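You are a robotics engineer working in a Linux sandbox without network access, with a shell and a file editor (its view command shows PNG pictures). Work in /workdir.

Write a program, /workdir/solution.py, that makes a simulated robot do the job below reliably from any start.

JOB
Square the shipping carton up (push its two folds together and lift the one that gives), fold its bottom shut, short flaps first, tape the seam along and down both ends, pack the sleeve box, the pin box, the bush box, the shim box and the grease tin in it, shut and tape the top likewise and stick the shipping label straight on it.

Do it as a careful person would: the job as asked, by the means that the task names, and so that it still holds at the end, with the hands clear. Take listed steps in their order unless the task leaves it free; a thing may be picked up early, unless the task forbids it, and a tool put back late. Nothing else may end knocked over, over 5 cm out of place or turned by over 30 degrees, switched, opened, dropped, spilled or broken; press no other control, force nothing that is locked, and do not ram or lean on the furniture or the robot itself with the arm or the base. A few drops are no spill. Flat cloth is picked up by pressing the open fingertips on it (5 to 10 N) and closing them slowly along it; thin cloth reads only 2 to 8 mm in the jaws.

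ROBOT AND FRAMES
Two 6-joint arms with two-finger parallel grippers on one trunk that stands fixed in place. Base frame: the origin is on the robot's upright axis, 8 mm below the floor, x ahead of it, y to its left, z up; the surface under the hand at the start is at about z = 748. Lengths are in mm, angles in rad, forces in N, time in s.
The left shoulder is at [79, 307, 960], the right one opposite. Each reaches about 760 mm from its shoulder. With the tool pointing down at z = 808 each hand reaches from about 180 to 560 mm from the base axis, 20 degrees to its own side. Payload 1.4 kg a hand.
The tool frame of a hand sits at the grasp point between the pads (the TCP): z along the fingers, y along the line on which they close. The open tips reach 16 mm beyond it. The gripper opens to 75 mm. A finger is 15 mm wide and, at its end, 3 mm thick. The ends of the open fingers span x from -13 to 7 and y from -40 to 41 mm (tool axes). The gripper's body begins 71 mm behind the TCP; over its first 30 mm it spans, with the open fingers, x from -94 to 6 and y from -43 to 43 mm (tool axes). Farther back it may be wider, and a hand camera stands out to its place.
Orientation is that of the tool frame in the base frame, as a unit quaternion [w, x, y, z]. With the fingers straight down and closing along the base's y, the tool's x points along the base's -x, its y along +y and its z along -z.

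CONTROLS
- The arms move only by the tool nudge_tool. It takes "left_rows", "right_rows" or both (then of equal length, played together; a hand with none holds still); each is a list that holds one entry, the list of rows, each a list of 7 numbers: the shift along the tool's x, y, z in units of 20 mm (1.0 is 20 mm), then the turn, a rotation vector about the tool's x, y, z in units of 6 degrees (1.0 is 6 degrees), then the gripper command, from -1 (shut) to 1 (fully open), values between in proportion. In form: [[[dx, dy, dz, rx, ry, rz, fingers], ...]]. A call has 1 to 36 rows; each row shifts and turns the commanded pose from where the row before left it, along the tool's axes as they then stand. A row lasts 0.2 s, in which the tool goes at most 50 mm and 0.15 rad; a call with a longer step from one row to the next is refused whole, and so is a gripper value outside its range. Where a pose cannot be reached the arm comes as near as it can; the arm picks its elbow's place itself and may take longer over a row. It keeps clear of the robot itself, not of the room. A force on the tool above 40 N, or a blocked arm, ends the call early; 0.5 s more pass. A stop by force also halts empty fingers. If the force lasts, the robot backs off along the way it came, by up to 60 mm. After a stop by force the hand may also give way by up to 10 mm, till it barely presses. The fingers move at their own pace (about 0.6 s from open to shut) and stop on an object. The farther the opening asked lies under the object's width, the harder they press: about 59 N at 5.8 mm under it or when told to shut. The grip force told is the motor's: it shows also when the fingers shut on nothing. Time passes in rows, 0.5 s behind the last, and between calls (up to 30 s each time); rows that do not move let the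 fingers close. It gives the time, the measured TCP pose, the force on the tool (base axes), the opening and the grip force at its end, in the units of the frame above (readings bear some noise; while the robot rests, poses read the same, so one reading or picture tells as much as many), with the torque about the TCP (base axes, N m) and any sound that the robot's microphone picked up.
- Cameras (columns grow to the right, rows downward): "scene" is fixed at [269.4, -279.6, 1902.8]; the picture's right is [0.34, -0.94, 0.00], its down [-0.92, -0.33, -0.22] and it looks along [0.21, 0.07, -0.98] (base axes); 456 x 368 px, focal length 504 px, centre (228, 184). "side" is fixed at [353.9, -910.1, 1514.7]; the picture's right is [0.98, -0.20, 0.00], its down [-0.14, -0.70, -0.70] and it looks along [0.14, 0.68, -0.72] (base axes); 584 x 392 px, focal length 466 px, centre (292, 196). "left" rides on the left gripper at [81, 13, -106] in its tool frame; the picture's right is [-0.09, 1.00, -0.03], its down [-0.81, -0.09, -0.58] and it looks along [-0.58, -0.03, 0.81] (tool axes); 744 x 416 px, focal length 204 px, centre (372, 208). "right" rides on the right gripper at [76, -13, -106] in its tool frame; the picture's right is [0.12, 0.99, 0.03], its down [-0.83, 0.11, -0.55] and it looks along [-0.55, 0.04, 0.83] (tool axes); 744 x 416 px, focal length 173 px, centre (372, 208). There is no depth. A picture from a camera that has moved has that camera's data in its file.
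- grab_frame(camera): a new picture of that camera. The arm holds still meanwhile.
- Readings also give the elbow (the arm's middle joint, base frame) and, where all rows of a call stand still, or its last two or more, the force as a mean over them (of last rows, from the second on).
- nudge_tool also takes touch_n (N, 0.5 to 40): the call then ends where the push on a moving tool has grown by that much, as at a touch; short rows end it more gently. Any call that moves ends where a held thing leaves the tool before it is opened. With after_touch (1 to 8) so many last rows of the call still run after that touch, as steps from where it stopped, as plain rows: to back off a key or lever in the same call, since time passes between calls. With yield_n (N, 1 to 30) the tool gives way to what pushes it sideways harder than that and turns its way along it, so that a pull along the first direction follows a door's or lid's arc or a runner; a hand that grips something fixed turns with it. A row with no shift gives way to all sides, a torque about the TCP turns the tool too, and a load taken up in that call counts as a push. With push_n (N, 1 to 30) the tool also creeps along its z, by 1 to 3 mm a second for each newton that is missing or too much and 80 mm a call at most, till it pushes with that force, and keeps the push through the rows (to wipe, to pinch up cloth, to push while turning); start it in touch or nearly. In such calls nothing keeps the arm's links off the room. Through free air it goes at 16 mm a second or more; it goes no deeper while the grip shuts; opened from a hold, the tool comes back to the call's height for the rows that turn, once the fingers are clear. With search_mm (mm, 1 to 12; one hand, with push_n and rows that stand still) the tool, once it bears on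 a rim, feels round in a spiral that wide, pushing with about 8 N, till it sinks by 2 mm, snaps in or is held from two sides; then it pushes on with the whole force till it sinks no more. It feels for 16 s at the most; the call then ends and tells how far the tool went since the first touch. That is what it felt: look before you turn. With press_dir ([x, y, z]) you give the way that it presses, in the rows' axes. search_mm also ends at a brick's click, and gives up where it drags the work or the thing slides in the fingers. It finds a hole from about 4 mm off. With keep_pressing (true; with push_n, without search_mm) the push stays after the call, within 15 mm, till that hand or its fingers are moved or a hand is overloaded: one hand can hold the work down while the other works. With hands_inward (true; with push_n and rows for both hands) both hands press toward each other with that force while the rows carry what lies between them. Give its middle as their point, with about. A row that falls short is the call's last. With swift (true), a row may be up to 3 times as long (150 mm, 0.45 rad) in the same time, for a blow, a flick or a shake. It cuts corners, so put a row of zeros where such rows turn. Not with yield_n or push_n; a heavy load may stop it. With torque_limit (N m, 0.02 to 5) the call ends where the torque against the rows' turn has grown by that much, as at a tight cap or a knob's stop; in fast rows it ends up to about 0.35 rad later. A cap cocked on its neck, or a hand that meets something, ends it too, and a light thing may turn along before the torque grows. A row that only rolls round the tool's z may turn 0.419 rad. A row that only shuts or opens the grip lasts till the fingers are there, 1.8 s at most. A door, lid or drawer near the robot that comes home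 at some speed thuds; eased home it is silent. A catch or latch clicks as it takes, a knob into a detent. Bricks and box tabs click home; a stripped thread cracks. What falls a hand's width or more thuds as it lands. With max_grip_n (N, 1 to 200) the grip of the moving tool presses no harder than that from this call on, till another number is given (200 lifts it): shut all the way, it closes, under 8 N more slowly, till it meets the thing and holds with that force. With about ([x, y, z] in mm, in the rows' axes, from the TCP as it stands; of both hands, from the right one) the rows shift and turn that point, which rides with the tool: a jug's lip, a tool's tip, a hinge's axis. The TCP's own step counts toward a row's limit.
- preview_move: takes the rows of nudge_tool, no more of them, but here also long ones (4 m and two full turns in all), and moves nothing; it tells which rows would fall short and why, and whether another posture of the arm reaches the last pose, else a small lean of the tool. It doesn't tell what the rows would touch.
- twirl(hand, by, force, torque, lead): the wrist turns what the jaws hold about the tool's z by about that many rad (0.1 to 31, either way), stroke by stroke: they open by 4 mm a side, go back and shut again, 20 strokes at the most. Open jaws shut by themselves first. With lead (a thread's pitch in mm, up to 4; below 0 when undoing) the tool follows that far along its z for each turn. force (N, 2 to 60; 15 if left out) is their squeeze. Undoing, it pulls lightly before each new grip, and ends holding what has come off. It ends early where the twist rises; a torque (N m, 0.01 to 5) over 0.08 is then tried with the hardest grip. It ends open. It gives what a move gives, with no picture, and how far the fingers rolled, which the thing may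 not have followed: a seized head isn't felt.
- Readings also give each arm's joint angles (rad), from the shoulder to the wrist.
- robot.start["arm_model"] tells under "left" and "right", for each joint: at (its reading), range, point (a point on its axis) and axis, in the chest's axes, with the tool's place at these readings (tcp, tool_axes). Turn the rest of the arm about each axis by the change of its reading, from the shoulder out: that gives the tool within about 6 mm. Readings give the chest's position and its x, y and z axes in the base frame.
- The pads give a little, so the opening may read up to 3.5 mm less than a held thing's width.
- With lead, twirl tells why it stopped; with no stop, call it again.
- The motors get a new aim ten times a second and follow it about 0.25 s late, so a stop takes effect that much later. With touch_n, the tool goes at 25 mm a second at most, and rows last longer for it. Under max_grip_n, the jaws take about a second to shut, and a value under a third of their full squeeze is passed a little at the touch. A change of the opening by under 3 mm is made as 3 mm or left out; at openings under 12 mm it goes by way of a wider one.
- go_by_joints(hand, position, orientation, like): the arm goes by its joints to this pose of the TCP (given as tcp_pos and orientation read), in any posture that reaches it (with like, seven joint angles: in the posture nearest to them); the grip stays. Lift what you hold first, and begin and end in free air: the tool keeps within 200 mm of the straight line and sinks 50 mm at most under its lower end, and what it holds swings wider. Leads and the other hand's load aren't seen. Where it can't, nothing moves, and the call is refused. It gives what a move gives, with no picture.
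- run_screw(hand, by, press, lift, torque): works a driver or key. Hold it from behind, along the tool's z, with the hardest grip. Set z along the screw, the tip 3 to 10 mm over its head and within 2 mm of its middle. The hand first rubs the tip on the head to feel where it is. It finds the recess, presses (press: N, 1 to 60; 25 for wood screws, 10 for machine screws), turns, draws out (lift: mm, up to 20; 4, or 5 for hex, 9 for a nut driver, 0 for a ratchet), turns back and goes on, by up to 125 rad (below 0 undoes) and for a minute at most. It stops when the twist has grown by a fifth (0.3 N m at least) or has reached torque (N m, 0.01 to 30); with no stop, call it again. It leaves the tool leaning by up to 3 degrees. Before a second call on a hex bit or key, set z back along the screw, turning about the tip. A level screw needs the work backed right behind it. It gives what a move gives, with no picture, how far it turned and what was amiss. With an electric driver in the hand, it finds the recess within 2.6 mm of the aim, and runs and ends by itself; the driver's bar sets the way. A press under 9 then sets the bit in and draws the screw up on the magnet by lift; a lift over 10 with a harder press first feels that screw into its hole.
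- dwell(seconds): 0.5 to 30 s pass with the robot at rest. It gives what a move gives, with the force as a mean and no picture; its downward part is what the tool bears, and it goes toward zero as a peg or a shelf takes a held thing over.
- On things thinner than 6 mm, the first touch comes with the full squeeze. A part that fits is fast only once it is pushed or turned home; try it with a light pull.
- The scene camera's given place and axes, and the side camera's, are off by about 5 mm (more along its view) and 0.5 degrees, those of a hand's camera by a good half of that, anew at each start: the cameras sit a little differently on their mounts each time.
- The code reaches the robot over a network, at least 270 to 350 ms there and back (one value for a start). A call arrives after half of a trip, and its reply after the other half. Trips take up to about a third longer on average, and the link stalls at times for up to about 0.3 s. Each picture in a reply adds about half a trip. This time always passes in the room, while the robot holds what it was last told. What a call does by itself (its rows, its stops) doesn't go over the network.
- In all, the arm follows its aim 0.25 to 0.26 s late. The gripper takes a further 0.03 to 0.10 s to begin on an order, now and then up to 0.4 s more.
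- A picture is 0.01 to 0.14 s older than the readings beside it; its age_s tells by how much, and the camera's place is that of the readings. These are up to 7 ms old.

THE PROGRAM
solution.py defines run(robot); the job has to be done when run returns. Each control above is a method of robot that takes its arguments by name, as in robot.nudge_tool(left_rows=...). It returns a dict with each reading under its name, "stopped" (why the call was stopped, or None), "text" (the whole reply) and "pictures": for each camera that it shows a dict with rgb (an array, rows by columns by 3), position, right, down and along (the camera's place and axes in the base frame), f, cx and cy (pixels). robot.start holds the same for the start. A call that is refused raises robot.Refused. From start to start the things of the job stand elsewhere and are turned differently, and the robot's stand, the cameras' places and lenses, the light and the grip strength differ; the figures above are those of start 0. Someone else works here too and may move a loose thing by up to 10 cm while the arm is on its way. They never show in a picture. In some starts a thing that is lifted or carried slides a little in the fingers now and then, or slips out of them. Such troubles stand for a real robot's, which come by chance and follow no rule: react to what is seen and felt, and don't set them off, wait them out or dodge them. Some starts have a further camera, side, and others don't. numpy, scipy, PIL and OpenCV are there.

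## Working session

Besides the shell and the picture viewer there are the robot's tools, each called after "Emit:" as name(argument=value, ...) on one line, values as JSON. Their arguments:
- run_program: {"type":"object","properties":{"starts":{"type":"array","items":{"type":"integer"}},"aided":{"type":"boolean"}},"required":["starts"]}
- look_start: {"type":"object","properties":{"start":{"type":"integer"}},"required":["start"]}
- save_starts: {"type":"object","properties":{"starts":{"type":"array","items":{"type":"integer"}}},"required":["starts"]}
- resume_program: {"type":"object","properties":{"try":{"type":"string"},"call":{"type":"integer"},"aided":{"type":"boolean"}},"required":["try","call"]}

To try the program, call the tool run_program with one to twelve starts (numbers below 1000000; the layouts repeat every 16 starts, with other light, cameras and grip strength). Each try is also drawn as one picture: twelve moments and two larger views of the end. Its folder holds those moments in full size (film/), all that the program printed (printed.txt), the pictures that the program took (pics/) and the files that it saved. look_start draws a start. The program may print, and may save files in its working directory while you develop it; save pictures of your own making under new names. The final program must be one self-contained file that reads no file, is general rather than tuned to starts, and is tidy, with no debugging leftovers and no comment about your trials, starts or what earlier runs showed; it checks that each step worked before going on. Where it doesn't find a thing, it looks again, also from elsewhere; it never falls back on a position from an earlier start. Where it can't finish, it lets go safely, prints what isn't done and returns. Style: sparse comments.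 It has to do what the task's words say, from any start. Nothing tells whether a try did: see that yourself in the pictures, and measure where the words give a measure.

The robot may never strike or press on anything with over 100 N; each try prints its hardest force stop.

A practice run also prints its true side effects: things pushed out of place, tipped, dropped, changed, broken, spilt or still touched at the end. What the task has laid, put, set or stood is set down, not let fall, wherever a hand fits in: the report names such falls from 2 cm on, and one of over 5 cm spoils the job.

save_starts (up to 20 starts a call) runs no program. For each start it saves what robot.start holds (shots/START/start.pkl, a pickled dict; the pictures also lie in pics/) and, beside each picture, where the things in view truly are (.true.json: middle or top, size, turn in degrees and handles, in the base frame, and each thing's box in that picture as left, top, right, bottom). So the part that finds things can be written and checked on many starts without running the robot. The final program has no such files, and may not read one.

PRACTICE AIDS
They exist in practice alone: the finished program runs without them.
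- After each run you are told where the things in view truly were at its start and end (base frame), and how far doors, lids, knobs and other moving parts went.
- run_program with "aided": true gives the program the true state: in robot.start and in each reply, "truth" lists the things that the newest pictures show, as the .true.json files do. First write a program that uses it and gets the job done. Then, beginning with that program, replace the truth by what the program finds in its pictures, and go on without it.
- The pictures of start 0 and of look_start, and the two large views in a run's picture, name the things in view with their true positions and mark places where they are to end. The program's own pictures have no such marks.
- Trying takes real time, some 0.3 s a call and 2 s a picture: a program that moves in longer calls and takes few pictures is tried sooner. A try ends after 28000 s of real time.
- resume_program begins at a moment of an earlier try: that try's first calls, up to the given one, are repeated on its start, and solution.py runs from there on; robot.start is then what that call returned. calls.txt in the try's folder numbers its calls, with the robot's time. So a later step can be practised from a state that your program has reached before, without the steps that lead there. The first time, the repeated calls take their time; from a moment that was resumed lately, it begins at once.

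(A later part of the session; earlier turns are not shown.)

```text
truly, parts that move: shipping carton front bottom flap turns from 90 (shut) to 0 (open) degrees: 0 at the start, 0 to 0 on the way, 0 at the end; shipping carton left bottom flap turns from 90 (shut) to 0 (open) degrees: 0 at the start, 0 to 0 on the way, 0 at the end; shipping carton back bottom flap turns from 90 (shut) to 0 (open) degrees: 0 at the start, 0 to 0 on the way, 0 at the end; shipping carton right bottom flap turns from 90 (shut) to 0 (open) degrees: -0 at the start, -0 to -0 on the way, -0 at the end; shipping carton left wall turns from 90 (shut) to 0 (open) degrees: 2 at the start, 2 to 2 on the way, 2 at the end; shipping carton back wall turns from 90 (shut) to 0 (open) degrees: 178 at the start, 178 to 178 on the way, 178 at the end; shipping carton left top flap turns from 90 (shut) to 0 (open) degrees: 0 at the start, 0 to 0 on the way, 0 at the end; shipping carton front top flap turns from 90 (shut) to 0 (open) degrees: 0 at the start, 0 to 0 on the way, 0 at the end

start 273: the program ran to its end; ended at 1859 s after 837 calls; force stops 0; side effects: none; picture: runs/127_start273/film.png
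truly, at the start (base frame, mm): shipping carton middle [389.0, -196.0, 737.0], turned -102.0 degrees; sleeve box middle [451.0, 171.0, 749.0], turned -138.0 degrees; shipping carton inside top [347.0, -187.0, 814.0], turned -102.0 degrees; pin box middle [298.0, 66.0, 749.0], turned 98.0 degrees; bush box middle [386.0, -1.0, 751.0], turned -170.0 degrees; shim box middle [313.0, 209.0, 748.0], turned -15.0 degrees; grease tin middle [382.0, 96.0, 751.0], turned -1.0 degrees; shipping label middle [517.0, 45.0, 810.0], turned -87.0 degrees; shipping carton left wall middle [396.0, -161.0, 744.0], turned to 2.0 degrees (shut 90.0, open 0.0); shipping carton left bottom flap middle [315.0, -145.0, 744.0], turned to 0.0 degrees (shut 90.0, open 0.0); shipping carton front bottom flap middle [304.0, -178.0, 737.0], turned to 0.0 degrees (shut 90.0, open 0.0); shipping carton left top flap middle [477.0, -178.0, 744.0], turned to 0.0 degrees (shut 90.0, open 0.0); shipping carton front top flap middle [473.0, -213.0, 737.0], turned to 0.0 degrees (shut 90.0, open 0.0); shipping carton back wall middle [358.0, -342.0, 746.0], turned to 178.0 degrees (shut 90.0, open 0.0); shipping carton back bottom flap middle [274.0, -325.0, 746.0], turned to 0.0 degrees (shut 90.0, open 0.0); shipping carton back top flap middle [443.0, -360.0, 746.0], turned to 0.0 degrees (shut 90.0, open 0.0)
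truly, at the end (base frame, mm): shipping carton middle [517.0, -150.0, 785.0], turned -50.0 degrees; sleeve box middle [429.0, -165.0, 756.0], turned -48.0 degrees; shipping carton inside top [459.0, -200.0, 743.0], turned -50.0 degrees; pin box middle [496.0, -240.0, 757.0], turned -48.0 degrees; bush box middle [413.0, -151.0, 787.0], turned 132.0 degrees; shim box middle [501.0, -252.0, 784.0], turned -49.0 degrees; grease tin middle [460.0, -207.0, 786.0], turned -30.0 degrees; shipping label middle [488.0, -175.0, 836.0], turned -139.0 degrees; shipping carton back top flap middle [430.0, -226.0, 833.0], turned to 90.1 degrees (shut 90.0, open 0.0); shipping carton back wall middle [401.0, -250.0, 785.0], turned to 90.3 degrees (shut 90.0, open 0.0); red tape gun middle [392.0, -567.0, 764.0], turned 24.0 degrees; shipping carton right top flap middle [507.0, -256.0, 829.0], turned to 90.0 degrees (shut 90.0, open 0.0); shipping carton left top flap middle [411.0, -144.0, 829.0], turned to 90.0 degrees (shut 90.0, open 0.0); shipping carton back bottom flap middle [430.0, -226.0, 737.0], turned to 90.0 degrees (shut 90.0, open 0.0); shipping carton front top flap middle [488.0, -175.0, 833.0], turned to 90.3 degrees (shut 90.0, open 0.0); shipping carton left wall middle [386.0, -115.0, 785.0], turned to 89.7 degrees (shut 90.0, open 0.0)
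truly, parts that move: shipping carton left wall turns from 90 (shut) to 0 (open) degrees: 2 at the start, 2 to 135 on the way, 89.7 at the end; shipping carton left bottom flap turns from 90 (shut) to 0 (open) degrees: 0 at the start, 0 to 147.9 on the way, 89.7 at the end; shipping carton front bottom flap turns from 90 (shut) to 0 (open) degrees: 0 at the start, -0.1 to 90.3 on the way, 90 at the end; shipping carton left top flap turns from 90 (shut) to 0 (open) degrees: 0 at the start, -1.5 to 108.4 on the way, 90 at the end; shipping carton front top flap turns from 90 (shut) to 0 (open) degrees: 0 at the start, -0.4 to 90.3 on the way, 90.3 at the end; shipping carton back wall turns from 90 (shut) to 0 (open) degrees: 178 at the start, 45 to 178 on the way, 90.3 at the end; shipping carton back bottom flap turns from 90 (shut) to 0 (open) degrees: 0 at the start, -0.9 to 90.3 on the way, 90 at the end; shipping carton back top flap turns from 90 (shut) to 0 (open) degrees: 0 at the start, 0 to 90.3 on the way, 90.1 at the end

start 274: the program ran to its end; ended at 1671 s after 736 calls; force stops 0; side effects: none; picture: runs/127_start274/film.png
truly, at the start (base frame, mm): sleeve box middle [364.0, 115.0, 750.0], turned -141.0 degrees; shipping carton inside top [413.0, -103.0, 815.0], turned -111.0 degrees; pin box middle [502.0, 46.0, 750.0], turned 117.0 degrees; bush box middle [391.0, 256.0, 752.0], turned -5.0 degrees; shim box middle [544.0, 218.0, 749.0], turned 162.0 degrees; grease tin middle [460.0, 213.0, 752.0], turned -175.0 degrees; shipping label middle [599.0, 92.0, 811.0], turned -94.0 degrees; shipping carton back bottom flap middle [317.0, -226.0, 747.0], turned to 0.0 degrees (shut 90.0, open 0.0); shipping carton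 back wall middle [397.0, -258.0, 747.0], turned to 178.0 degrees (shut 90.0, open 0.0); shipping carton front bottom flap middle [372.0, -87.0, 738.0], turned to 0.0 degrees (shut 90.0, open 0.0); shipping carton right bottom flap middle [308.0, -260.0, 740.0], turned to -0.0 degrees (shut 90.0, open 0.0); shipping carton left bottom flap middle [388.0, -55.0, 744.0], turned to 0.0 degrees (shut 90.0, open 0.0); shipping carton right wall middle [384.0, -291.0, 740.0], turned to 2.0 degrees (shut 90.0, open 0.0); shipping carton left wall middle [465.0, -85.0, 744.0], turned to 2.0 degrees (shut 90.0, open 0.0); shipping carton back top flap middle [478.0, -289.0, 747.0], turned to 0.0 degrees (shut 90.0, open 0.0); shipping carton front top flap middle [532.0, -150.0, 738.0], turned to 0.0 degrees (shut 90.0, open 0.0)
truly, at the end (base frame, mm): shipping carton middle [513.0, -168.0, 786.0], turned -50.0 degrees; sleeve box middle [426.0, -180.0, 757.0], turned -49.0 degrees; shipping carton inside top [454.0, -217.0, 744.0], turned -50.0 degrees; pin box middle [487.0, -260.0, 757.0], turned 134.0 degrees; bush box middle [413.0, -164.0, 786.0], turned 131.0 degrees; shipping label middle [485.0, -192.0, 837.0], turned -139.0 degrees; shipping carton back top flap middle [424.0, -241.0, 834.0], turned to 90.0 degrees (shut 90.0, open 0.0); shipping carton back wall middle [395.0, -265.0, 786.0], turned to 89.7 degrees (shut 90.0, open 0.0); red tape gun middle [447.0, -554.0, 765.0], turned 53.0 degrees; shipping carton right top flap middle [501.0, -273.0, 830.0], turned to 89.7 degrees (shut 90.0, open 0.0); shipping carton left top flap middle [407.0, -160.0, 830.0], turned to 89.7 degrees (shut 90.0, open 0.0); shipping carton right wall middle [525.0, -303.0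, 786.0], turned to 90.3 degrees (shut 90.0, open 0.0); shipping carton back bottom flap middle [424.0, -241.0, 738.0], turned to 90.0 degrees (shut 90.0, open 0.0); shipping carton front top flap middle [484.0, -192.0, 834.0], turned to 89.6 degrees (shut 90.0, open 0.0); shipping carton right bottom flap middle [501.0, -273.0, 742.0], turned to 89.7 degrees (shut 90.0, open 0.0); shipping carton left wall middle [382.0, -131.0, 786.0], turned to 90.3 degrees (shut 90.0, open 0.0)
truly, parts that move: shipping carton back bottom flap turns from 90 (shut) to 0 (open) degrees: 0 at the start, -2.2 to 90.3 on the way, 90 at the end; shipping carton back wall turns from 90 (shut) to 0 (open) degrees: 178 at the start, 45 to 178 on the way, 89.7 at the end; shipping carton front bottom flap turns from 90 (shut) to 0 (open) degrees: 0 at the start, 0 to 90.3 on the way, 90 at the end; shipping carton right bottom flap turns from 90 (shut) to 0 (open) degrees: -0 at the start, -0 to 149.3 on the way, 89.7 at the end; shipping carton left bottom flap turns from 90 (shut) to 0 (open) degrees: 0 at the start, 0 to 150.4 on the way, 89.7 at the end; shipping carton right wall turns from 90 (shut) to 0 (open) degrees: 2 at the start, 2 to 135 on the way, 90.3 at the end; shipping carton left wall turns from 90 (shut) to 0 (open) degrees: 2 at the start, 2 to 92.4 on the way, 90.3 at the end; shipping carton back top flap turns from 90 (shut) to 0 (open) degrees: 0 at the start, 0 to 90.3 on the way, 90 at the end

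start 275: the program ran to its end; ended at 1834 s after 801 calls; force stops 0; side effects: none; picture: runs/127_start275/film.png
truly, at the start (base frame, mm): shipping carton middle [473.0, -289.0, 747.0], turned -96.0 degrees; sleeve box middle [374.0, -108.0, 758.0], turned 51.0 degrees; shipping carton inside top [432.0, -285.0, 824.0], turned -96.0 degrees; pin box middle [400.0, 45.0, 758.0], turned 171.0 degrees; bush box middle [559.0, 116.0, 760.0], turned -34.0 degrees; shim box middle [371.0, 155.0, 757.0], turned -122.0 degrees; grease tin middle [493.0, 13.0, 760.0], turned -44.0 degrees; shipping label middle [621.0, -55.0, 820.0], turned -68.0 degrees; shipping carton left bottom flap middle [395.0, -246.0, 753.0], turned to 0.0 degrees (shut 90.0, open 0.0); shipping carton front bottom flap middle [388.0, -280.0, 747.0], turned to 0.0 degrees (shut 90.0, open 0.0); shipping carton left wall middle [477.0, -254.0, 753.0], turned to 2.0 degrees (shut 90.0, open 0.0); shipping carton back bottom flap middle [373.0, -429.0, 756.0], turned to 0.0 degrees (shut 90.0, open 0.0); shipping carton left top flap middle [559.0, -262.0, 753.0], turned to 0.0 degrees (shut 90.0, open 0.0); shipping carton right bottom flap middle [373.0, -465.0, 750.0], turned to -0.0 degrees (shut 90.0, open 0.0); shipping carton front top flap middle [559.0, -297.0, 747.0], turned to 0.0 degrees (shut 90.0, open 0.0); shipping carton back wall middle [459.0, -438.0, 756.0], turned to 178.0 degrees (shut 90.0, open 0.0)
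truly, at the end (base frame, mm): shipping carton middle [524.0, -215.0, 795.0], turned -48.0 degrees; sleeve box middle [437.0, -235.0, 765.0], turned -50.0 degrees; shipping carton inside top [467.0, -266.0, 753.0], turned -48.0 degrees; pin box middle [500.0, -298.0, 765.0], turned 131.0 degrees; bush box middle [422.0, -215.0, 793.0], turned -50.0 degrees; grease tin middle [467.0, -268.0, 793.0], turned 110.0 degrees; shipping label middle [488.0, -247.0, 845.0], turned -138.0 degrees; shipping carton back top flap middle [439.0, -293.0, 843.0], turned to 90.2 degrees (shut 90.0, open 0.0); shipping carton back wall middle [411.0, -318.0, 795.0], turned to 90.8 degrees (shut 90.0, open 0.0); shipping carton right top flap middle [516.0, -322.0, 839.0], turned to 90.0 degrees (shut 90.0, open 0.0); shipping carton left top flap middle [419.0, -211.0, 839.0], turned to 89.9 degrees (shut 90.0, open 0.0); shipping carton front top flap middle [496.0, -240.0, 843.0], turned to 90.3 degrees (shut 90.0, open 0.0); shipping carton back bottom flap middle [439.0, -293.0, 747.0], turned to 90.0 degrees (shut 90.0, open 0.0); shipping carton left wall middle [393.0, -183.0, 795.0], turned to 89.2 degrees (shut 90.0, open 0.0); shipping carton right wall middle [542.0, -350.0, 795.0], turned to 89.2 degrees (shut 90.0, open 0.0); shipping carton right bottom flap middle [516.0, -322.0, 751.0], turned to 89.7 degrees (shut 90.0, open 0.0)
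truly, parts that move: shipping carton left bottom flap turns from 90 (shut) to 0 (open) degrees: 0 at the start, -0.4 to 152.6 on the way, 89.7 at the end; shipping carton front bottom flap turns from 90 (shut) to 0 (open) degrees: 0 at the start, -0.2 to 90.3 on the way, 90 at the end; shipping carton left wall turns from 90 (shut) to 0 (open) degrees: 2 at the start, 2 to 92.2 on the way, 89.2 at the end; shipping carton back bottom flap turns from 90 (shut) to 0 (open) degrees: 0 at the start, -1.1 to 90.4 on the way, 90 at the end; shipping carton left top flap turns from 90 (shut) to 0 (open) degrees: 0 at the start, -1.2 to 104 on the way, 89.9 at the end; shipping carton right bottom flap turns from 90 (shut) to 0 (open) degrees: -0 at the start, -0 to 150.1 on the way, 89.7 at the end; shipping carton front top flap turns from 90 (shut) to 0 (open) degrees: 0 at the start, -0.2 to 90.3 on the way, 90.3 at the end; shipping carton back wall turns from 90 (shut) to 0 (open) degrees: 178 at the start, 45 to 178 on the way, 90.8 at the end

start 276: the program ran to its end; ended at 1940 s after 889 calls; force stops 0; side effects: none; picture: runs/127_start276/film.png
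truly, at the start (base frame, mm): shipping carton middle [514.0, -278.0, 736.0], turned -103.0 degrees; sleeve box middle [499.0, -81.0, 749.0], turned -20.0 degrees; shipping carton inside top [473.0, -268.0, 812.0], turned -103.0 degrees; pin box middle [578.0, 187.0, 749.0], turned 3.0 degrees; bush box middle [423.0, 118.0, 751.0], turned -154.0 degrees; shim box middle [528.0, 56.0, 748.0], turned 34.0 degrees; grease tin middle [566.0, -31.0, 749.0], turned 101.0 degrees; shipping label middle [689.0, 29.0, 809.0], turned -90.0 degrees; shipping carton front bottom flap middle [430.0, -258.0, 736.0], turned to 0.0 degrees (shut 90.0, open 0.0); shipping carton left bottom flap middle [442.0, -225.0, 742.0], turned to 0.0 degrees (shut 90.0, open 0.0); shipping carton back bottom flap middle [396.0, -404.0, 745.0], turned to 0.0 degrees (shut 90.0, open 0.0); shipping carton left wall middle [523.0, -244.0, 742.0], turned to 2.0 degrees (shut 90.0, open 0.0); shipping carton right bottom flap middle [391.0, -439.0, 738.0], turned to -0.0 degrees (shut 90.0, open 0.0); shipping carton back wall middle [480.0, -424.0, 745.0], turned to 178.0 degrees (shut 90.0, open 0.0); shipping carton right wall middle [472.0, -458.0, 738.0], turned to 2.0 degrees (shut 90.0, open 0.0); shipping carton left top flap middle [603.0, -263.0, 742.0], turned to 0.0 degrees (shut 90.0, open 0.0)
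truly, at the end (base frame, mm): shipping carton middle [540.0, -161.0, 784.0], turned -51.0 degrees; sleeve box middle [445.0, -171.0, 756.0], turned 129.0 degrees; shipping carton inside top [480.0, -209.0, 742.0], turned -51.0 degrees; pin box middle [513.0, -254.0, 756.0], turned -50.0 degrees; bush box middle [434.0, -157.0, 788.0], turned -51.0 degrees; shim box middle [518.0, -263.0, 785.0], turned -50.0 degrees; grease tin middle [478.0, -214.0, 786.0], turned 138.0 degrees; shipping label middle [509.0, -188.0, 834.0], turned -141.0 degrees; shipping carton back wall middle [420.0, -257.0, 784.0], turned to 89.8 degrees (shut 90.0, open 0.0); shipping carton back top flap middle [449.0, -233.0, 832.0], turned to 90.2 degrees (shut 90.0, open 0.0); shipping carton right top flap middle [526.0, -266.0, 828.0], turned to 90.0 degrees (shut 90.0, open 0.0); shipping carton left top flap middle [434.0, -151.0, 828.0], turned to 90.0 degrees (shut 90.0, open 0.0); shipping carton right wall middle [549.0, -296.0, 784.0], turned to 90.2 degrees (shut 90.0, open 0.0); shipping carton back bottom flap middle [449.0, -233.0, 736.0], turned to 90.0 degrees (shut 90.0, open 0.0); shipping carton front top flap middle [510.0, -185.0, 832.0], turned to 90.3 degrees (shut 90.0, open 0.0); shipping carton right bottom flap middle [526.0, -266.0, 739.0], turned to 89.7 degrees (shut 90.0, open 0.0)
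truly, parts that move: shipping carton front bottom flap turns from 90 (shut) to 0 (open) degrees: 0 at the start, 0 to 90.4 on the way, 90 at the end; shipping carton left bottom flap turns from 90 (shut) to 0 (open) degrees: 0 at the start, 0 to 150.9 on the way, 89.7 at the end; shipping carton back bottom flap turns from 90 (shut) to 0 (open) degrees: 0 at the start, -1.3 to 90.4 on the way, 90 at the end; shipping carton left wall turns from 90 (shut) to 0 (open) degrees: 2 at the start, 2 to 92.4 on the way, 90.2 at the end; shipping carton right bottom flap turns from 90 (shut) to 0 (open) degrees: -0 at the start, -0 to 152.4 on the way, 89.7 at the end; shipping carton back wall turns from 90 (shut) to 0 (open) degrees: 178 at the start, 45 to 178 on the way, 89.8 at the end; shipping carton right wall turns from 90 (shut) to 0 (open) degrees: 2 at the start, 2 to 135 on the way, 90.2 at the end; shipping carton left top flap turns from 90 (shut) to 0 (open) degrees: 0 at the start, -0.1 to 106.4 on the way, 90 at the end

start 277: the program ran to its end; ended at 1804 s after 797 calls; force stops 0; side effects: none; picture: runs/127_start277/film.png
truly, at the start (base frame, mm): shipping carton middle [347.0, -76.0, 751.0], turned -85.0 degrees; sleeve box middle [289.0, 115.0, 764.0], turned -4.0 degrees; shipping carton inside top [305.0, -80.0, 828.0], turned -85.0 degrees; pin box middle [309.0, 198.0, 764.0], turned 24.0 degrees; bush box middle [371.0, 390.0, 766.0], turned 45.0 degrees; shim box middle [406.0, 299.0, 762.0], turned -170.0 degrees; grease tin middle [262.0, 263.0, 764.0], turned -141.0 degrees; shipping label middle [432.0, 133.0, 824.0], turned -79.0 degrees; shipping carton left bottom flap middle [262.0, -48.0, 757.0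], turned to 0.0 degrees (shut 90.0, open 0.0); shipping carton front bottom flap middle [261.0, -84.0, 751.0], turned to 0.0 degrees (shut 90.0, open 0.0); shipping carton left wall middle [344.0, -41.0, 757.0], turned to 2.0 degrees (shut 90.0, open 0.0); label feeder middle [457.0, 138.0, 787.0], turned -79.0 degrees; shipping carton left top flap middle [426.0, -34.0, 757.0], turned to 0.0 degrees (shut 90.0, open 0.0); shipping carton back bottom flap middle [274.0, -233.0, 760.0], turned to 0.0 degrees (shut 90.0, open 0.0); shipping carton front top flap middle [433.0, -69.0, 751.0], turned to 0.0 degrees (shut 90.0, open 0.0); shipping carton back wall middle [360.0, -226.0, 760.0], turned to 178.0 degrees (shut 90.0, open 0.0)
truly, at the end (base frame, mm): shipping carton middle [504.0, -169.0, 799.0], turned -51.0 degrees; sleeve box middle [414.0, -182.0, 771.0], turned -50.0 degrees; shipping carton inside top [444.0, -218.0, 757.0], turned -51.0 degrees; bush box middle [401.0, -168.0, 802.0], turned -49.0 degrees; grease tin middle [442.0, -221.0, 800.0], turned 9.0 degrees; shipping label middle [472.0, -193.0, 849.0], turned -141.0 degrees; shipping carton back top flap middle [413.0, -241.0, 847.0], turned to 90.1 degrees (shut 90.0, open 0.0); shipping carton back wall middle [384.0, -265.0, 799.0], turned to 89.4 degrees (shut 90.0, open 0.0); shipping carton right top flap middle [491.0, -274.0, 843.0], turned to 90.0 degrees (shut 90.0, open 0.0); shipping carton left top flap middle [397.0, -160.0, 843.0], turned to 90.0 degrees (shut 90.0, open 0.0); shipping carton back bottom flap middle [413.0, -241.0, 751.0], turned to 90.0 degrees (shut 90.0, open 0.0); shipping carton front top flap middle [474.0, -193.0, 847.0], turned to 90.3 degrees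 (shut 90.0, open 0.0); red tape gun middle [537.0, -468.0, 778.0], turned -30.0 degrees; shipping carton left wall middle [373.0, -130.0, 799.0], turned to 90.6 degrees (shut 90.0, open 0.0); shipping carton left bottom flap middle [397.0, -160.0, 755.0], turned to 89.7 degrees (shut 90.0, open 0.0); shipping carton front bottom flap middle [474.0, -193.0, 751.0], turned to 90.0 degrees (shut 90.0, open 0.0)
truly, parts that move: shipping carton left bottom flap turns from 90 (shut) to 0 (open) degrees: 0 at the start, 0 to 146.7 on the way, 89.7 at the end; shipping carton front bottom flap turns from 90 (shut) to 0 (open) degrees: 0 at the start, 0 to 90.3 on the way, 90 at the end; shipping carton left wall turns from 90 (shut) to 0 (open) degrees: 2 at the start, 2 to 135 on the way, 90.6 at the end; shipping carton left top flap turns from 90 (shut) to 0 (open) degrees: 0 at the start, -1.4 to 106.1 on the way, 90 at the end; shipping carton back bottom flap turns from 90 (shut) to 0 (open) degrees: 0 at the start, -1.6 to 90.3 on the way, 90 at the end; shipping carton front top flap turns from 90 (shut) to 0 (open) degrees: 0 at the start, -0.8 to 90.3 on the way, 90.3 at the end; shipping carton back wall turns from 90 (shut) to 0 (open) degrees: 178 at the start, 45 to 178 on the way, 89.4 at the end; shipping carton right wall turns from 90 (shut) to 0 (open) degrees: 2 at the start, 2 to 135 on the way, 90.6 at the end

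start 280: the program ran to its end; ended at 1921 s after 858 calls; force stops 0; side effects: none; picture: runs/127_start280/film.png
truly, at the start (base frame, mm): sleeve box middle [582.0, 61.0, 757.0], turned 64.0 degrees; shipping carton inside top [488.0, -92.0, 822.0], turned -105.0 degrees; pin box middle [452.0, 152.0, 757.0], turned 93.0 degrees; bush box middle [462.0, 59.0, 759.0], turned -179.0 degrees; shim box middle [529.0, 276.0, 756.0], turned 32.0 degrees; grease tin middle [654.0, 263.0, 759.0], turned 18.0 degrees; shipping label middle [732.0, 102.0, 819.0], turned -60.0 degrees; shipping carton back bottom flap middle [406.0, -226.0, 754.0], turned to 0.0 degrees (shut 90.0, open 0.0); shipping carton front bottom flap middle [445.0, -81.0, 745.0], turned to 0.0 degrees (shut 90.0, open 0.0); shipping carton left bottom flap middle [458.0, -48.0, 752.0], turned to 0.0 degrees (shut 90.0, open 0.0); shipping carton right bottom flap middle [401.0, -261.0, 748.0], turned to -0.0 degrees (shut 90.0, open 0.0); shipping carton back wall middle [490.0, -248.0, 754.0], turned to 178.0 degrees (shut 90.0, open 0.0); shipping carton left wall middle [538.0, -69.0, 752.0], turned to 2.0 degrees (shut 90.0, open 0.0); shipping carton right wall middle [480.0, -282.0, 748.0], turned to 2.0 degrees (shut 90.0, open 0.0); shipping carton back top flap middle [573.0, -271.0, 754.0], turned to 0.0 degrees (shut 90.0, open 0.0)
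truly, at the end (base frame, mm): shipping carton middle [527.0, -162.0, 793.0], turned -51.0 degrees; sleeve box middle [438.0, -179.0, 764.0], turned -49.0 degrees; shipping carton inside top [468.0, -211.0, 751.0], turned -51.0 degrees; pin box middle [501.0, -252.0, 764.0], turned -50.0 degrees; bush box middle [421.0, -160.0, 794.0], turned 130.0 degrees; shim box middle [508.0, -264.0, 791.0], turned 130.0 degrees; grease tin middle [467.0, -214.0, 794.0], turned -6.0 degrees; shipping label middle [493.0, -192.0, 843.0], turned -141.0 degrees; shipping carton back wall middle [409.0, -260.0, 793.0], turned to 90.3 degrees (shut 90.0, open 0.0); shipping carton back top flap middle [438.0, -236.0, 841.0], turned to 90.1 degrees (shut 90.0, open 0.0); shipping carton right top flap middle [515.0, -268.0, 838.0], turned to 90.0 degrees (shut 90.0, open 0.0); shipping carton left top flap middle [421.0, -154.0, 838.0], turned to 90.0 degrees (shut 90.0, open 0.0); shipping carton back bottom flap middle [438.0, -236.0, 745.0], turned to 90.0 degrees (shut 90.0, open 0.0); shipping carton right wall middle [539.0, -298.0, 793.0], turned to 89.7 degrees (shut 90.0, open 0.0); shipping carton front top flap middle [498.0, -186.0, 841.0], turned to 90.3 degrees (shut 90.0, open 0.0); shipping carton right bottom flap middle [515.0, -268.0, 749.0], turned to 89.7 degrees (shut 90.0, open 0.0)
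truly, parts that move: shipping carton back bottom flap turns from 90 (shut) to 0 (open) degrees: 0 at the start, -1.5 to 90.4 on the way, 90 at the end; shipping carton front bottom flap turns from 90 (shut) to 0 (open) degrees: 0 at the start, 0 to 90.4 on the way, 90 at the end; shipping carton left bottom flap turns from 90 (shut) to 0 (open) degrees: 0 at the start, 0 to 149.7 on the way, 89.7 at the end; shipping carton right bottom flap turns from 90 (shut) to 0 (open) degrees: -0 at the start, -0 to 153.5 on the way, 89.7 at the end; shipping carton back wall turns from 90 (shut) to 0 (open) degrees: 178 at the start, 45 to 178 on the way, 90.3 at the end; shipping carton left wall turns from 90 (shut) to 0 (open) degrees: 2 at the start, 2 to 92.4 on the way, 89.7 at the end; shipping carton right wall turns from 90 (shut) to 0 (open) degrees: 2 at the start, 2 to 135 on the way, 89.7 at the end; shipping carton back top flap turns from 90 (shut) to 0 (open) degrees: 0 at the start, -0.2 to 90.3 on the way, 90.1 at the end

start 283: the program ran to its end; ended at 1808 s after 797 calls; force stops 0; side effects: none; picture: runs/127_start283/film.png
truly, at the start (base frame, mm): shipping carton middle [452.0, -324.0, 736.0], turned -99.0 degrees; sleeve box middle [344.0, -115.0, 748.0], turned -22.0 degrees; shipping carton inside top [411.0, -317.0, 813.0], turned -99.0 degrees; pin box middle [356.0, -5.0, 748.0], turned -13.0 degrees; bush box middle [387.0, 83.0, 750.0], turned 176.0 degrees; shim box middle [513.0, 121.0, 747.0], turned 78.0 degrees; grease tin middle [465.0, -124.0, 750.0], turned -170.0 degrees; shipping label middle [613.0, -49.0, 809.0], turned -95.0 degrees; shipping carton left bottom flap middle [377.0, -276.0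, 743.0], turned to 0.0 degrees (shut 90.0, open 0.0); shipping carton front bottom flap middle [367.0, -310.0, 736.0], turned to 0.0 degrees (shut 90.0, open 0.0); shipping carton left wall middle [458.0, -289.0, 743.0], turned to 2.0 degrees (shut 90.0, open 0.0); shipping carton back bottom flap middle [343.0, -457.0, 745.0], turned to 0.0 degrees (shut 90.0, open 0.0); shipping carton back wall middle [428.0, -472.0, 745.0], turned to 178.0 degrees (shut 90.0, open 0.0); shipping carton left top flap middle [539.0, -303.0, 743.0], turned to 0.0 degrees (shut 90.0, open 0.0); shipping carton front top flap middle [538.0, -338.0, 736.0], turned to 0.0 degrees (shut 90.0, open 0.0); shipping carton back top flap middle [513.0, -486.0, 745.0], turned to 0.0 degrees (shut 90.0, open 0.0)
truly, at the end (base frame, mm): shipping carton middle [525.0, -206.0, 784.0], turned -50.0 degrees; sleeve box middle [433.0, -221.0, 755.0], turned 130.0 degrees; shipping carton inside top [466.0, -255.0, 742.0], turned -50.0 degrees; pin box middle [496.0, -294.0, 755.0], turned 130.0 degrees; bush box middle [422.0, -203.0, 785.0], turned 130.0 degrees; shim box middle [507.0, -309.0, 782.0], turned -49.0 degrees; grease tin middle [464.0, -259.0, 784.0], turned 140.0 degrees; shipping label middle [493.0, -235.0, 834.0], turned -140.0 degrees; shipping carton back top flap middle [436.0, -281.0, 832.0], turned to 90.1 degrees (shut 90.0, open 0.0); shipping carton back wall middle [407.0, -305.0, 784.0], turned to 90.3 degrees (shut 90.0, open 0.0); shipping carton right top flap middle [513.0, -312.0, 828.0], turned to 90.0 degrees (shut 90.0, open 0.0); shipping carton left top flap middle [419.0, -199.0, 828.0], turned to 90.0 degrees (shut 90.0, open 0.0); shipping carton front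 top flap middle [495.0, -230.0, 832.0], turned to 90.3 degrees (shut 90.0, open 0.0); shipping carton back bottom flap middle [436.0, -281.0, 736.0], turned to 90.0 degrees (shut 90.0, open 0.0); shipping carton left wall middle [394.0, -170.0, 784.0], turned to 89.7 degrees (shut 90.0, open 0.0); shipping carton left bottom flap middle [419.0, -199.0, 740.0], turned to 89.7 degrees (shut 90.0, open 0.0)
truly, parts that move: shipping carton left bottom flap turns from 90 (shut) to 0 (open) degrees: 0 at the start, 0 to 148.8 on the way, 89.7 at the end; shipping carton front bottom flap turns from 90 (shut) to 0 (open) degrees: 0 at the start, 0 to 90.3 on the way, 90 at the end; shipping carton left wall turns from 90 (shut) to 0 (open) degrees: 2 at the start, 2 to 135 on the way, 89.7 at the end; shipping carton back bottom flap turns from 90 (shut) to 0 (open) degrees: 0 at the start, -0.4 to 90.3 on the way, 90 at the end; shipping carton back wall turns from 90 (shut) to 0 (open) degrees: 178 at the start, 45 to 178 on the way, 90.3 at the end; shipping carton left top flap turns from 90 (shut) to 0 (open) degrees: 0 at the start, 0 to 105.1 on the way, 90 at the end; shipping carton front top flap turns from 90 (shut) to 0 (open) degrees: 0 at the start, -0.2 to 90.3 on the way, 90.3 at the end; shipping carton back top flap turns from 90 (shut) to 0 (open) degrees: 0 at the start, 0 to 90.3 on the way, 90.1 at the end

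start 284: the program ran to its end; ended at 2199 s after 1017 calls; force stops 0; side effects: none; picture: runs/127_start284/film.png
truly, at the start (base frame, mm): shipping carton middle [515.0, -272.0, 741.0], turned -108.0 degrees; sleeve box middle [403.0, -51.0, 754.0], turned -31.0 degrees; shipping carton inside top [475.0, -259.0, 818.0], turned -108.0 degrees; pin box middle [361.0, 77.0, 754.0], turned 43.0 degrees; bush box middle [452.0, 43.0, 757.0], turned -81.0 degrees; shim box middle [524.0, 59.0, 753.0], turned 9.0 degrees; grease tin middle [633.0, -161.0, 754.0], turned 27.0 degrees; shipping label middle [605.0, -46.0, 815.0], turned -94.0 degrees; shipping carton back bottom flap middle [386.0, -388.0, 750.0], turned to 0.0 degrees (shut 90.0, open 0.0); shipping carton front bottom flap middle [433.0, -245.0, 741.0], turned to 0.0 degrees (shut 90.0, open 0.0); shipping carton left bottom flap middle [447.0, -213.0, 748.0], turned to 0.0 degrees (shut 90.0, open 0.0); shipping carton right bottom flap middle [379.0, -422.0, 744.0], turned to -0.0 degrees (shut 90.0, open 0.0); shipping carton back wall middle [468.0, -414.0, 750.0], turned to 178.0 degrees (shut 90.0, open 0.0); shipping carton left wall middle [526.0, -239.0, 748.0], turned to 2.0 degrees (shut 90.0, open 0.0); shipping carton right wall middle [457.0, -448.0, 744.0], turned to 2.0 degrees (shut 90.0, open 0.0); shipping carton back top flap middle [550.0, -441.0, 750.0], turned to 0.0 degrees (shut 90.0, open 0.0)
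truly, at the end (base frame, mm): shipping carton middle [523.0, -202.0, 789.0], turned -49.0 degrees; sleeve box middle [431.0, -214.0, 762.0], turned 131.0 degrees; shipping carton inside top [464.0, -252.0, 747.0], turned -49.0 degrees; pin box middle [498.0, -294.0, 762.0], turned -49.0 degrees; bush box middle [422.0, -202.0, 793.0], turned -49.0 degrees; shim box middle [506.0, -304.0, 790.0], turned 131.0 degrees; grease tin middle [464.0, -256.0, 791.0], turned -22.0 degrees; shipping label middle [494.0, -232.0, 840.0], turned -139.0 degrees; shipping carton back top flap middle [435.0, -277.0, 838.0], turned to 90.1 degrees (shut 90.0, open 0.0); shipping carton back wall middle [406.0, -302.0, 789.0], turned to 90.1 degrees (shut 90.0, open 0.0); shipping carton right top flap middle [512.0, -307.0, 834.0], turned to 90.0 degrees (shut 90.0, open 0.0); shipping carton left top flap middle [416.0, -196.0, 834.0], turned to 90.0 degrees (shut 90.0, open 0.0); shipping carton front top flap middle [494.0, -226.0, 837.0], turned to 90.3 degrees (shut 90.0, open 0.0); shipping carton back bottom flap middle [435.0, -277.0, 741.0], turned to 90.0 degrees (shut 90.0, open 0.0); shipping carton right wall middle [537.0, -337.0, 789.0], turned to 89.9 degrees (shut 90.0, open 0.0); shipping carton left wall middle [391.0, -167.0, 789.0], turned to 89.9 degrees (shut 90.0, open 0.0)
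truly, parts that move: shipping carton back bottom flap turns from 90 (shut) to 0 (open) degrees: 0 at the start, -1.5 to 90.5 on the way, 90 at the end; shipping carton front bottom flap turns from 90 (shut) to 0 (open) degrees: 0 at the start, -0.8 to 90.4 on the way, 90 at the end; shipping carton left bottom flap turns from 90 (shut) to 0 (open) degrees: 0 at the start, 0 to 155.2 on the way, 89.7 at the end; shipping carton right bottom flap turns from 90 (shut) to 0 (open) degrees: -0 at the start, -0.1 to 150.2 on the way, 89.7 at the end; shipping carton back wall turns from 90 (shut) to 0 (open) degrees: 178 at the start, 45 to 178 on the way, 90.1 at the end; shipping carton left wall turns from 90 (shut) to 0 (open) degrees: 2 at the start, 2 to 92.4 on the way, 89.9 at the end; shipping carton right wall turns from 90 (shut) to 0 (open) degrees: 2 at the start, 2 to 135 on the way, 89.9 at the end; shipping carton back top flap turns from 90 (shut) to 0 (open) degrees: 0 at the start, -0.3 to 90.3 on the way, 90.1 at the end

start 285: the program ran to its end; ended at 1732 s after 773 calls; force stops 0; side effects: none; picture: runs/127_start285/film.png
truly, at the start (base frame, mm): shipping carton middle [320.0, -278.0, 733.0], turned -86.0 degrees; sleeve box middle [295.0, 148.0, 745.0], turned 82.0 degrees; shipping carton inside top [278.0, -281.0, 810.0], turned -86.0 degrees; pin box middle [274.0, -9.0, 745.0], turned -126.0 degrees; bush box middle [305.0, -85.0, 747.0], turned -161.0 degrees; shim box middle [399.0, 52.0, 744.0], turned 124.0 degrees; grease tin middle [394.0, 139.0, 745.0], turned -50.0 degrees; shipping label middle [522.0, -1.0, 807.0], turned -99.0 degrees; shipping carton left wall middle [318.0, -243.0, 740.0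], turned to 2.0 degrees (shut 90.0, open 0.0); shipping carton left top flap middle [400.0, -237.0, 740.0], turned to 0.0 degrees (shut 90.0, open 0.0); shipping carton front top flap middle [407.0, -272.0, 733.0], turned to 0.0 degrees (shut 90.0, open 0.0); shipping carton left bottom flap middle [236.0, -249.0, 740.0], turned to 0.0 degrees (shut 90.0, open 0.0); shipping carton front bottom flap middle [234.0, -284.0, 733.0], turned to 0.0 degrees (shut 90.0, open 0.0); shipping carton back wall middle [331.0, -428.0, 742.0], turned to 178.0 degrees (shut 90.0, open 0.0); shipping carton back top flap middle [417.0, -422.0, 742.0], turned to 0.0 degrees (shut 90.0, open 0.0); shipping carton back bottom flap middle [244.0, -434.0, 742.0], turned to 0.0 degrees (shut 90.0, open 0.0)
truly, at the end (base frame, mm): shipping carton middle [525.0, -163.0, 781.0], turned -50.0 degrees; sleeve box middle [436.0, -178.0, 752.0], turned 130.0 degrees; shipping carton inside top [466.0, -212.0, 739.0], turned -50.0 degrees; pin box middle [497.0, -252.0, 752.0], turned 131.0 degrees; bush box middle [423.0, -163.0, 781.0], turned 130.0 degrees; shim box middle [509.0, -268.0, 778.0], turned -50.0 degrees; grease tin middle [463.0, -217.0, 779.0], turned -95.0 degrees; shipping label middle [497.0, -189.0, 831.0], turned -140.0 degrees; shipping carton back top flap middle [437.0, -238.0, 829.0], turned to 90.2 degrees (shut 90.0, open 0.0); shipping carton back wall middle [407.0, -262.0, 781.0], turned to 90.7 degrees (shut 90.0, open 0.0); shipping carton right top flap middle [513.0, -269.0, 826.0], turned to 90.0 degrees (shut 90.0, open 0.0); shipping carton left top flap middle [419.0, -156.0, 826.0], turned to 90.0 degrees (shut 90.0, open 0.0); shipping carton right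 wall middle [537.0, -299.0, 781.0], turned to 89.3 degrees (shut 90.0, open 0.0); shipping carton back bottom flap middle [437.0, -238.0, 733.0], turned to 90.0 degrees (shut 90.0, open 0.0); shipping carton front top flap middle [495.0, -187.0, 829.0], turned to 90.3 degrees (shut 90.0, open 0.0); shipping carton right bottom flap middle [513.0, -269.0, 737.0], turned to 89.7 degrees (shut 90.0, open 0.0)
truly, parts that move: shipping carton left wall turns from 90 (shut) to 0 (open) degrees: 2 at the start, 2 to 92.4 on the way, 89.3 at the end; shipping carton left top flap turns from 90 (shut) to 0 (open) degrees: 0 at the start, -1.2 to 108.9 on the way, 90 at the end; shipping carton front top flap turns from 90 (shut) to 0 (open) degrees: 0 at the start, -0.4 to 90.3 on the way, 90.3 at the end; shipping carton left bottom flap turns from 90 (shut) to 0 (open) degrees: 0 at the start, 0 to 145.6 on the way, 89.7 at the end; shipping carton front bottom flap turns from 90 (shut) to 0 (open) degrees: 0 at the start, -0.1 to 90.3 on the way, 90 at the end; shipping carton back wall turns from 90 (shut) to 0 (open) degrees: 178 at the start, 45 to 178 on the way, 90.7 at the end; shipping carton back top flap turns from 90 (shut) to 0 (open) degrees: 0 at the start, 0 to 90.3 on the way, 90.2 at the end; shipping carton back bottom flap turns from 90 (shut) to 0 (open) degrees: 0 at the start, -1.7 to 90.3 on the way, 90 at the end
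```

```bash
cd /workdir && cat runs/127_start272/log.txt | tail -40; cat runs/127_start272/printed.txt | tail -20; tail -5 runs/127_start272/calls.txt
```

```text
  table [ 710.7 -662.4   17.4] 0.30 0.07 1.000 
  leaflet [ 987.6 -493.1  -89.4] 0.50 0.36 1.000 
FAIL prepare ['prepare:2511', 'survey:1328', 'calibrate:1311'] IndexError('index 0 is out of bounds for axis 0 with size 0')
== fail call 30 t 59 
26 50.2 s nudge_tool
27 50.6 s grab_frame
28 53.6 s nudge_tool
29 54.1 s grab_frame
30 58.6 s nudge_tool
```

```bash
cd /workdir && tools/rep 127 2>&1 | cut -c1-260
```

```text
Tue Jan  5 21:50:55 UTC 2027
== 269 label 0.75 [ 3.1 5.9 -100.9] -0.1;
== 271 pin box has slipped;bush box has slipped;label 0.83 [ 3.7 1.3 -99.9] -0.2;
== 272 FAIL prepare ['prepare:2511', 'survey:1328', 'calibrate:1311'] IndexError('index 0 is out of bounds for axis 0 with size 0');
== 273 tape gun has slipped;pin box has moved;label 0.72 [ 5.3 1.5 -99.9] -0.6;
== 274 pin box has slipped;label 0.82 [ 5.5 0.9 -100.7] -1.6;
== 275 label 0.83 [ -3.9 0.1 -100.5] 0.2;
== 276 sleeve box has slipped;label 0.75 [ 3.6 -1.6 -100.6] -0.3;
== 277 label 0.75 [ 4.1 2.6 -99.9] 0.0;
== 280 tape gun has moved;tape gun has slipped;label 0.79 [ -1.4 -3.7 -99.9] 1.1;
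== 283 bush box has slipped;label 0.68 [ -0.4 -0.3 -99.9] -0.1;
== 284 bush box has slipped;bush box has slipped;grease tin has slipped;tape gun has moved;sleeve box has slipped;SHORT 876 row 13 (row 13: the arm would meet the robot's body; short by 15.0 mm and 0.035 rad);tape gun has moved;tape gun has moved;tape gun is n
== 285 pin box has slipped;label 0.8 [ 4.2 -2.2 -99.9] 0.0;

127:269 front=6@364(turn_over-8)
127:273 front=7@379(turn_over-8)
127:285 front=8@377(turn_over-8)
```

```bash
cd /workdir && cat src/sight.py | sed -n 1,330p; cat runs/127_start272/log.txt | head -30; ls runs/127_start272 runs/127_start272/pics
```

```text
MIDDLE = vec(520, -170, 0)


class Observer(Planner):
    def __init__(self, robot):
        super().__init__(robot)
        self.bench, self.leaflet, self.label, self.gun, self.items = Bench(), Leaflet(), Label(), Gun(), goods()
        self.standing, self.carton = [], None

    def obstacles(self, *without):
        without += self.left.load, self.right.load
        return [body for thing in self.standing if thing not in without for body in thing.bodies()]

    def loose(self):
        return [thing for thing in (self.gun, *self.items)
                if thing in self.standing and thing not in (self.left.load, self.right.load)]

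    def view(self, camera):
        """A new picture. Things in whose place it shows bare table have gone astray."""
        view = View(self.rig, camera, self.robot.grab_frame(camera=camera)["pictures"][camera], self.arms[camera].gap)
        for thing in self.loose():
            thing.astray |= evidence([view], thing.top(), thing.colour, TABLE).mean() < -0.55
        return view

    def look_for_strays(self):
        for thing in self.loose():
            if thing.astray:
                note("ASTRAY", thing.name)
                self.locate(thing)

    def outlooks(self, arm, target, distance, blocks, slant=0.5, count=60):
        """Free postures from which the arm's camera looks down at the target, past the fingers."""
        seat, axes = self.rig.mount[arm.side]
        clearance, chance, found = self.judge(arm, blocks), np.random.default_rng(0), []
        for _ in range(150 * count):
            sight = unit(vec(*chance.normal(0, slant, 2), -1))
            R = frame(sight, chance.normal(size=3)) @ turn(vec(-0.33, 0, 0) + chance.normal(0, 0.06, 3)) @ axes.T
            eye = target - distance * chance.uniform(0.85, 1.2) * sight
            q = self.rig.posture(arm.side, eye - R @ seat, R, exact=False)
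            if margin(q) > 0.12 and clearance(q) > 30:
                found.append(q)
                if len(found) == count:
                    break
        return found

    def view_from(self, arm, q, blocks=None):
        self.travel(arm, *self.rig.tool(arm.side, q), blocks=blocks)
        arm.idle = True
        return self.view(arm.side)

    def look_at(self, target, distance):
        """Two views of the target, by both hands where they can."""
        views = []
        for arm in (self.right, self.left) * 2:
            wanted = len(views) < 2 and not arm.load
            choices = wanted and self.outlooks(arm, target, distance, self.obstacles(), count=15)
            if choices:
                apart = 1.8 * any(view.name == arm.side for view in views)
                views.append(self.view_from(arm, choices[np.abs(cdist([arm.wanted], choices) - apart).argmin()]))
        return views or self.sweep()

    def sweep(self):
        """Pictures of the whole table from high up."""
        if self.standing:
            self.withdraw(self.left, self.right)
        views = []
        for turned, tilt in ((-1, 20), (0, 8), (1, 20)):
            headings = {"left": 33 * turned - 16, "right": 40 * turned - 3}
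            self.swing(**{side: (vec(60, -300 * SIGN[side], 1000 + 2 * tilt) + 290 * level(heading),
                                 hand(level(0.6 * heading), tilt), 0) for side, heading in headings.items()})
            views += [self.view(side) for side in SIGN]
        self.left.idle = self.right.idle = True
        return views

    def calibrate(self):
        """Looks at the flat carton from many postures, and learns from its outline where the hands truly are."""
        rig, views = self.rig, self.sweep()
        for side in SIGN:
            rig.learn_tints([view for view in views if view.name == side])
        grid = level_grid(MIDDLE + rig.table * EZ, 600, 10)
        _, *flat = match(evidence(views, grid, *CARTON_RIM), grid, flat_carton((0, 0, 0)), np.arange(-175, 0, 5) * DEG)
        prior, reaches = (rig.state, rig.weight), (30, 30, 25, 20, 12, 8, 5, 3, 2.5, 2.5)
        flat, seen = fit(views, flat_carton, flat, (30, 30, 0.1), CARTON_RIM, reaches, True)
        if seen < 0.4:
            raise Failure("the flat carton is not to be seen")
        self.find(self.bench, views, reach=1100)
        self.find(self.leaflet, views)
        blocks = [*(self.bench.bodies() + 90 * EZ), *(self.leaflet.bodies() - 30 * EX)]
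        middle = flat_carton(flat).mean((0, 1)) + rig.table * EZ
        for arm in (self.right, self.left):
            choices = np.array(self.outlooks(arm, middle, 330, blocks, 0.6, 150))
            picked = [choices[0]]
            while len(picked) < 10:
                picked.append(choices[cdist(choices, picked, w=(9, 2, 1, 1, 1, 0.4)).min(1).argmax()])
            while picked:
                views.append(self.view_from(arm, picked.pop(cdist([arm.wanted], picked).argmin()), blocks))
            self.withdraw(arm)
        rig.state, rig.weight = prior
        flat, seen = fit(views, flat_carton, flat, (30, 30, 0.1), CARTON_RIM, reaches, True)
        note("flat", flat / (1, 1, DEG), round(seen, 2), round(rig.table, 1))
        R = turn(flat[2] * EZ)
        self.carton = Carton(vec(*flat[:2], rig.table) + R @ vec(75, 0, 6.3), R)
        return views

    def survey(self):
        prior = self.rig.state, self.rig.weight
        for _ in range(3):
            self.rig.state, self.rig.weight = prior
            views = self.calibrate()
            latest = copy.copy(self.carton)
            stayed = latest.track(views[-2:])
            note("stayed", round(stayed, 2), latest.p - self.carton.p)
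            if stayed > 0.5 and np.linalg.norm(latest.p - self.carton.p) < 5:
                break
        self.standing.append(self.carton)
        self.find(self.bench, views, reach=1100)
        for thing in (self.leaflet, self.label, self.gun, *self.items):
            if not self.find(thing, views):
                self.locate(thing)

    def find(self, thing, views, centre=MIDDLE, reach=700):
        def allowed(points):
            if thing is self.bench:
                return [True]
            balls = np.c_[points[:, :2], np.full((len(points), 2), (self.rig.table + 13, 12))]
            return (others.distances(balls) > 0) & (self.bench.inland(points) > 0)

        others = Room(self.obstacles(thing))
        guesses = [(score, guess.track(views, 0.04 * (thing in self.items)), guess)
                   for posture in thing.postures() for score, guess in posture.seek(views, centre, reach, allowed)]
        if len(guesses) > 4: note("  guesses", np.round([g[:2] for g in guesses], 2).tolist())
        score, seen, best = max(guesses, key=lambda guess: sum(guess[:2]))
        vars(thing).update(vars(best), astray=False)
        note(" ", thing.name, vec(*thing.p[:2], turn_of(thing.R)[2] / DEG), f"{score:.2f} {seen:.2f} {thing.scale:.3f}", "EDGE" * thing.on_edge)
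        found = score > 0.15 and seen > 0.28 or thing is self.bench
        if found and thing not in self.standing:
            self.standing.append(thing)
        return found

    def locate(self, thing):
        """Looks for a thing round its last place, and then over the whole table."""
        last = thing.p
        for distance, reach in ((260, 140), (380, 300)):
            if self.find(thing, self.look_at(last, distance), last, reach):
                return
        if not self.find(thing, self.sweep()):
            raise Failure(f"the {thing.name} is not to be found")

    def watch(self, *others, **doubts):
        """Finds the carton in the state that it should have, or in one of the others."""
        for distance in (330, 420):
            views = self.look_at(self.carton.p, distance)
            guesses = [copy.copy(carton) for carton in (self.carton, self.carton, *others)]
            for guess in guesses[1:]:
                guess.seek(views)
            seen = [guess.track(views, **doubts) + 0.04 * (guess is guesses[0]) for guess in guesses]
            best = guesses[np.argmax(seen)]
            note("watch", best.p, (best.p - self.carton.p)[:2], round(turn_of(best.R @ self.carton.R.T)[2] / DEG, 1), round(best.opening / DEG, 1), (best.flaps[best.upper] / DEG).round(), np.round(seen, 2).tolist(), ang("w"))
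            if max(seen) > 0.45:
                vars(self.carton).update(vars(best))
                return views
        raise Failure("the carton is not to be made out")
  table [ 710.7 -662.4   17.4] 0.30 0.07 1.000 
  leaflet [ 987.6 -493.1  -89.4] 0.50 0.36 1.000 
FAIL prepare ['prepare:2511', 'survey:1328', 'calibrate:1311'] IndexError('index 0 is out of bounds for axis 0 with size 0')
== fail call 30 t 59 
runs/127_start272:
calls.txt
d
film
film.png
log.txt
mark_fail.pkl
pics
printed.txt
solution.py
text.txt
trace.pkl

runs/127_start272/pics:
000_left.json
000_left.png
000_right.json
000_right.png
000_scene.json
000_scene.png
000_side.json
000_side.png
002_left.json
002_left.png
003_right.json
003_right.png
006_left.json
006_left.png
007_right.json
007_right.png
009_left.json
009_left.png
010_right.json
010_right.png
013_right.json
013_right.png
016_right.json
016_right.png
018_right.json
018_right.png
021_right.json
021_right.png
023_right.json
023_right.png
026_right.json
026_right.png
029_right.json
029_right.png
031_right.json
031_right.png
034_right.json
034_right.png
036_right.json
036_right.png
```

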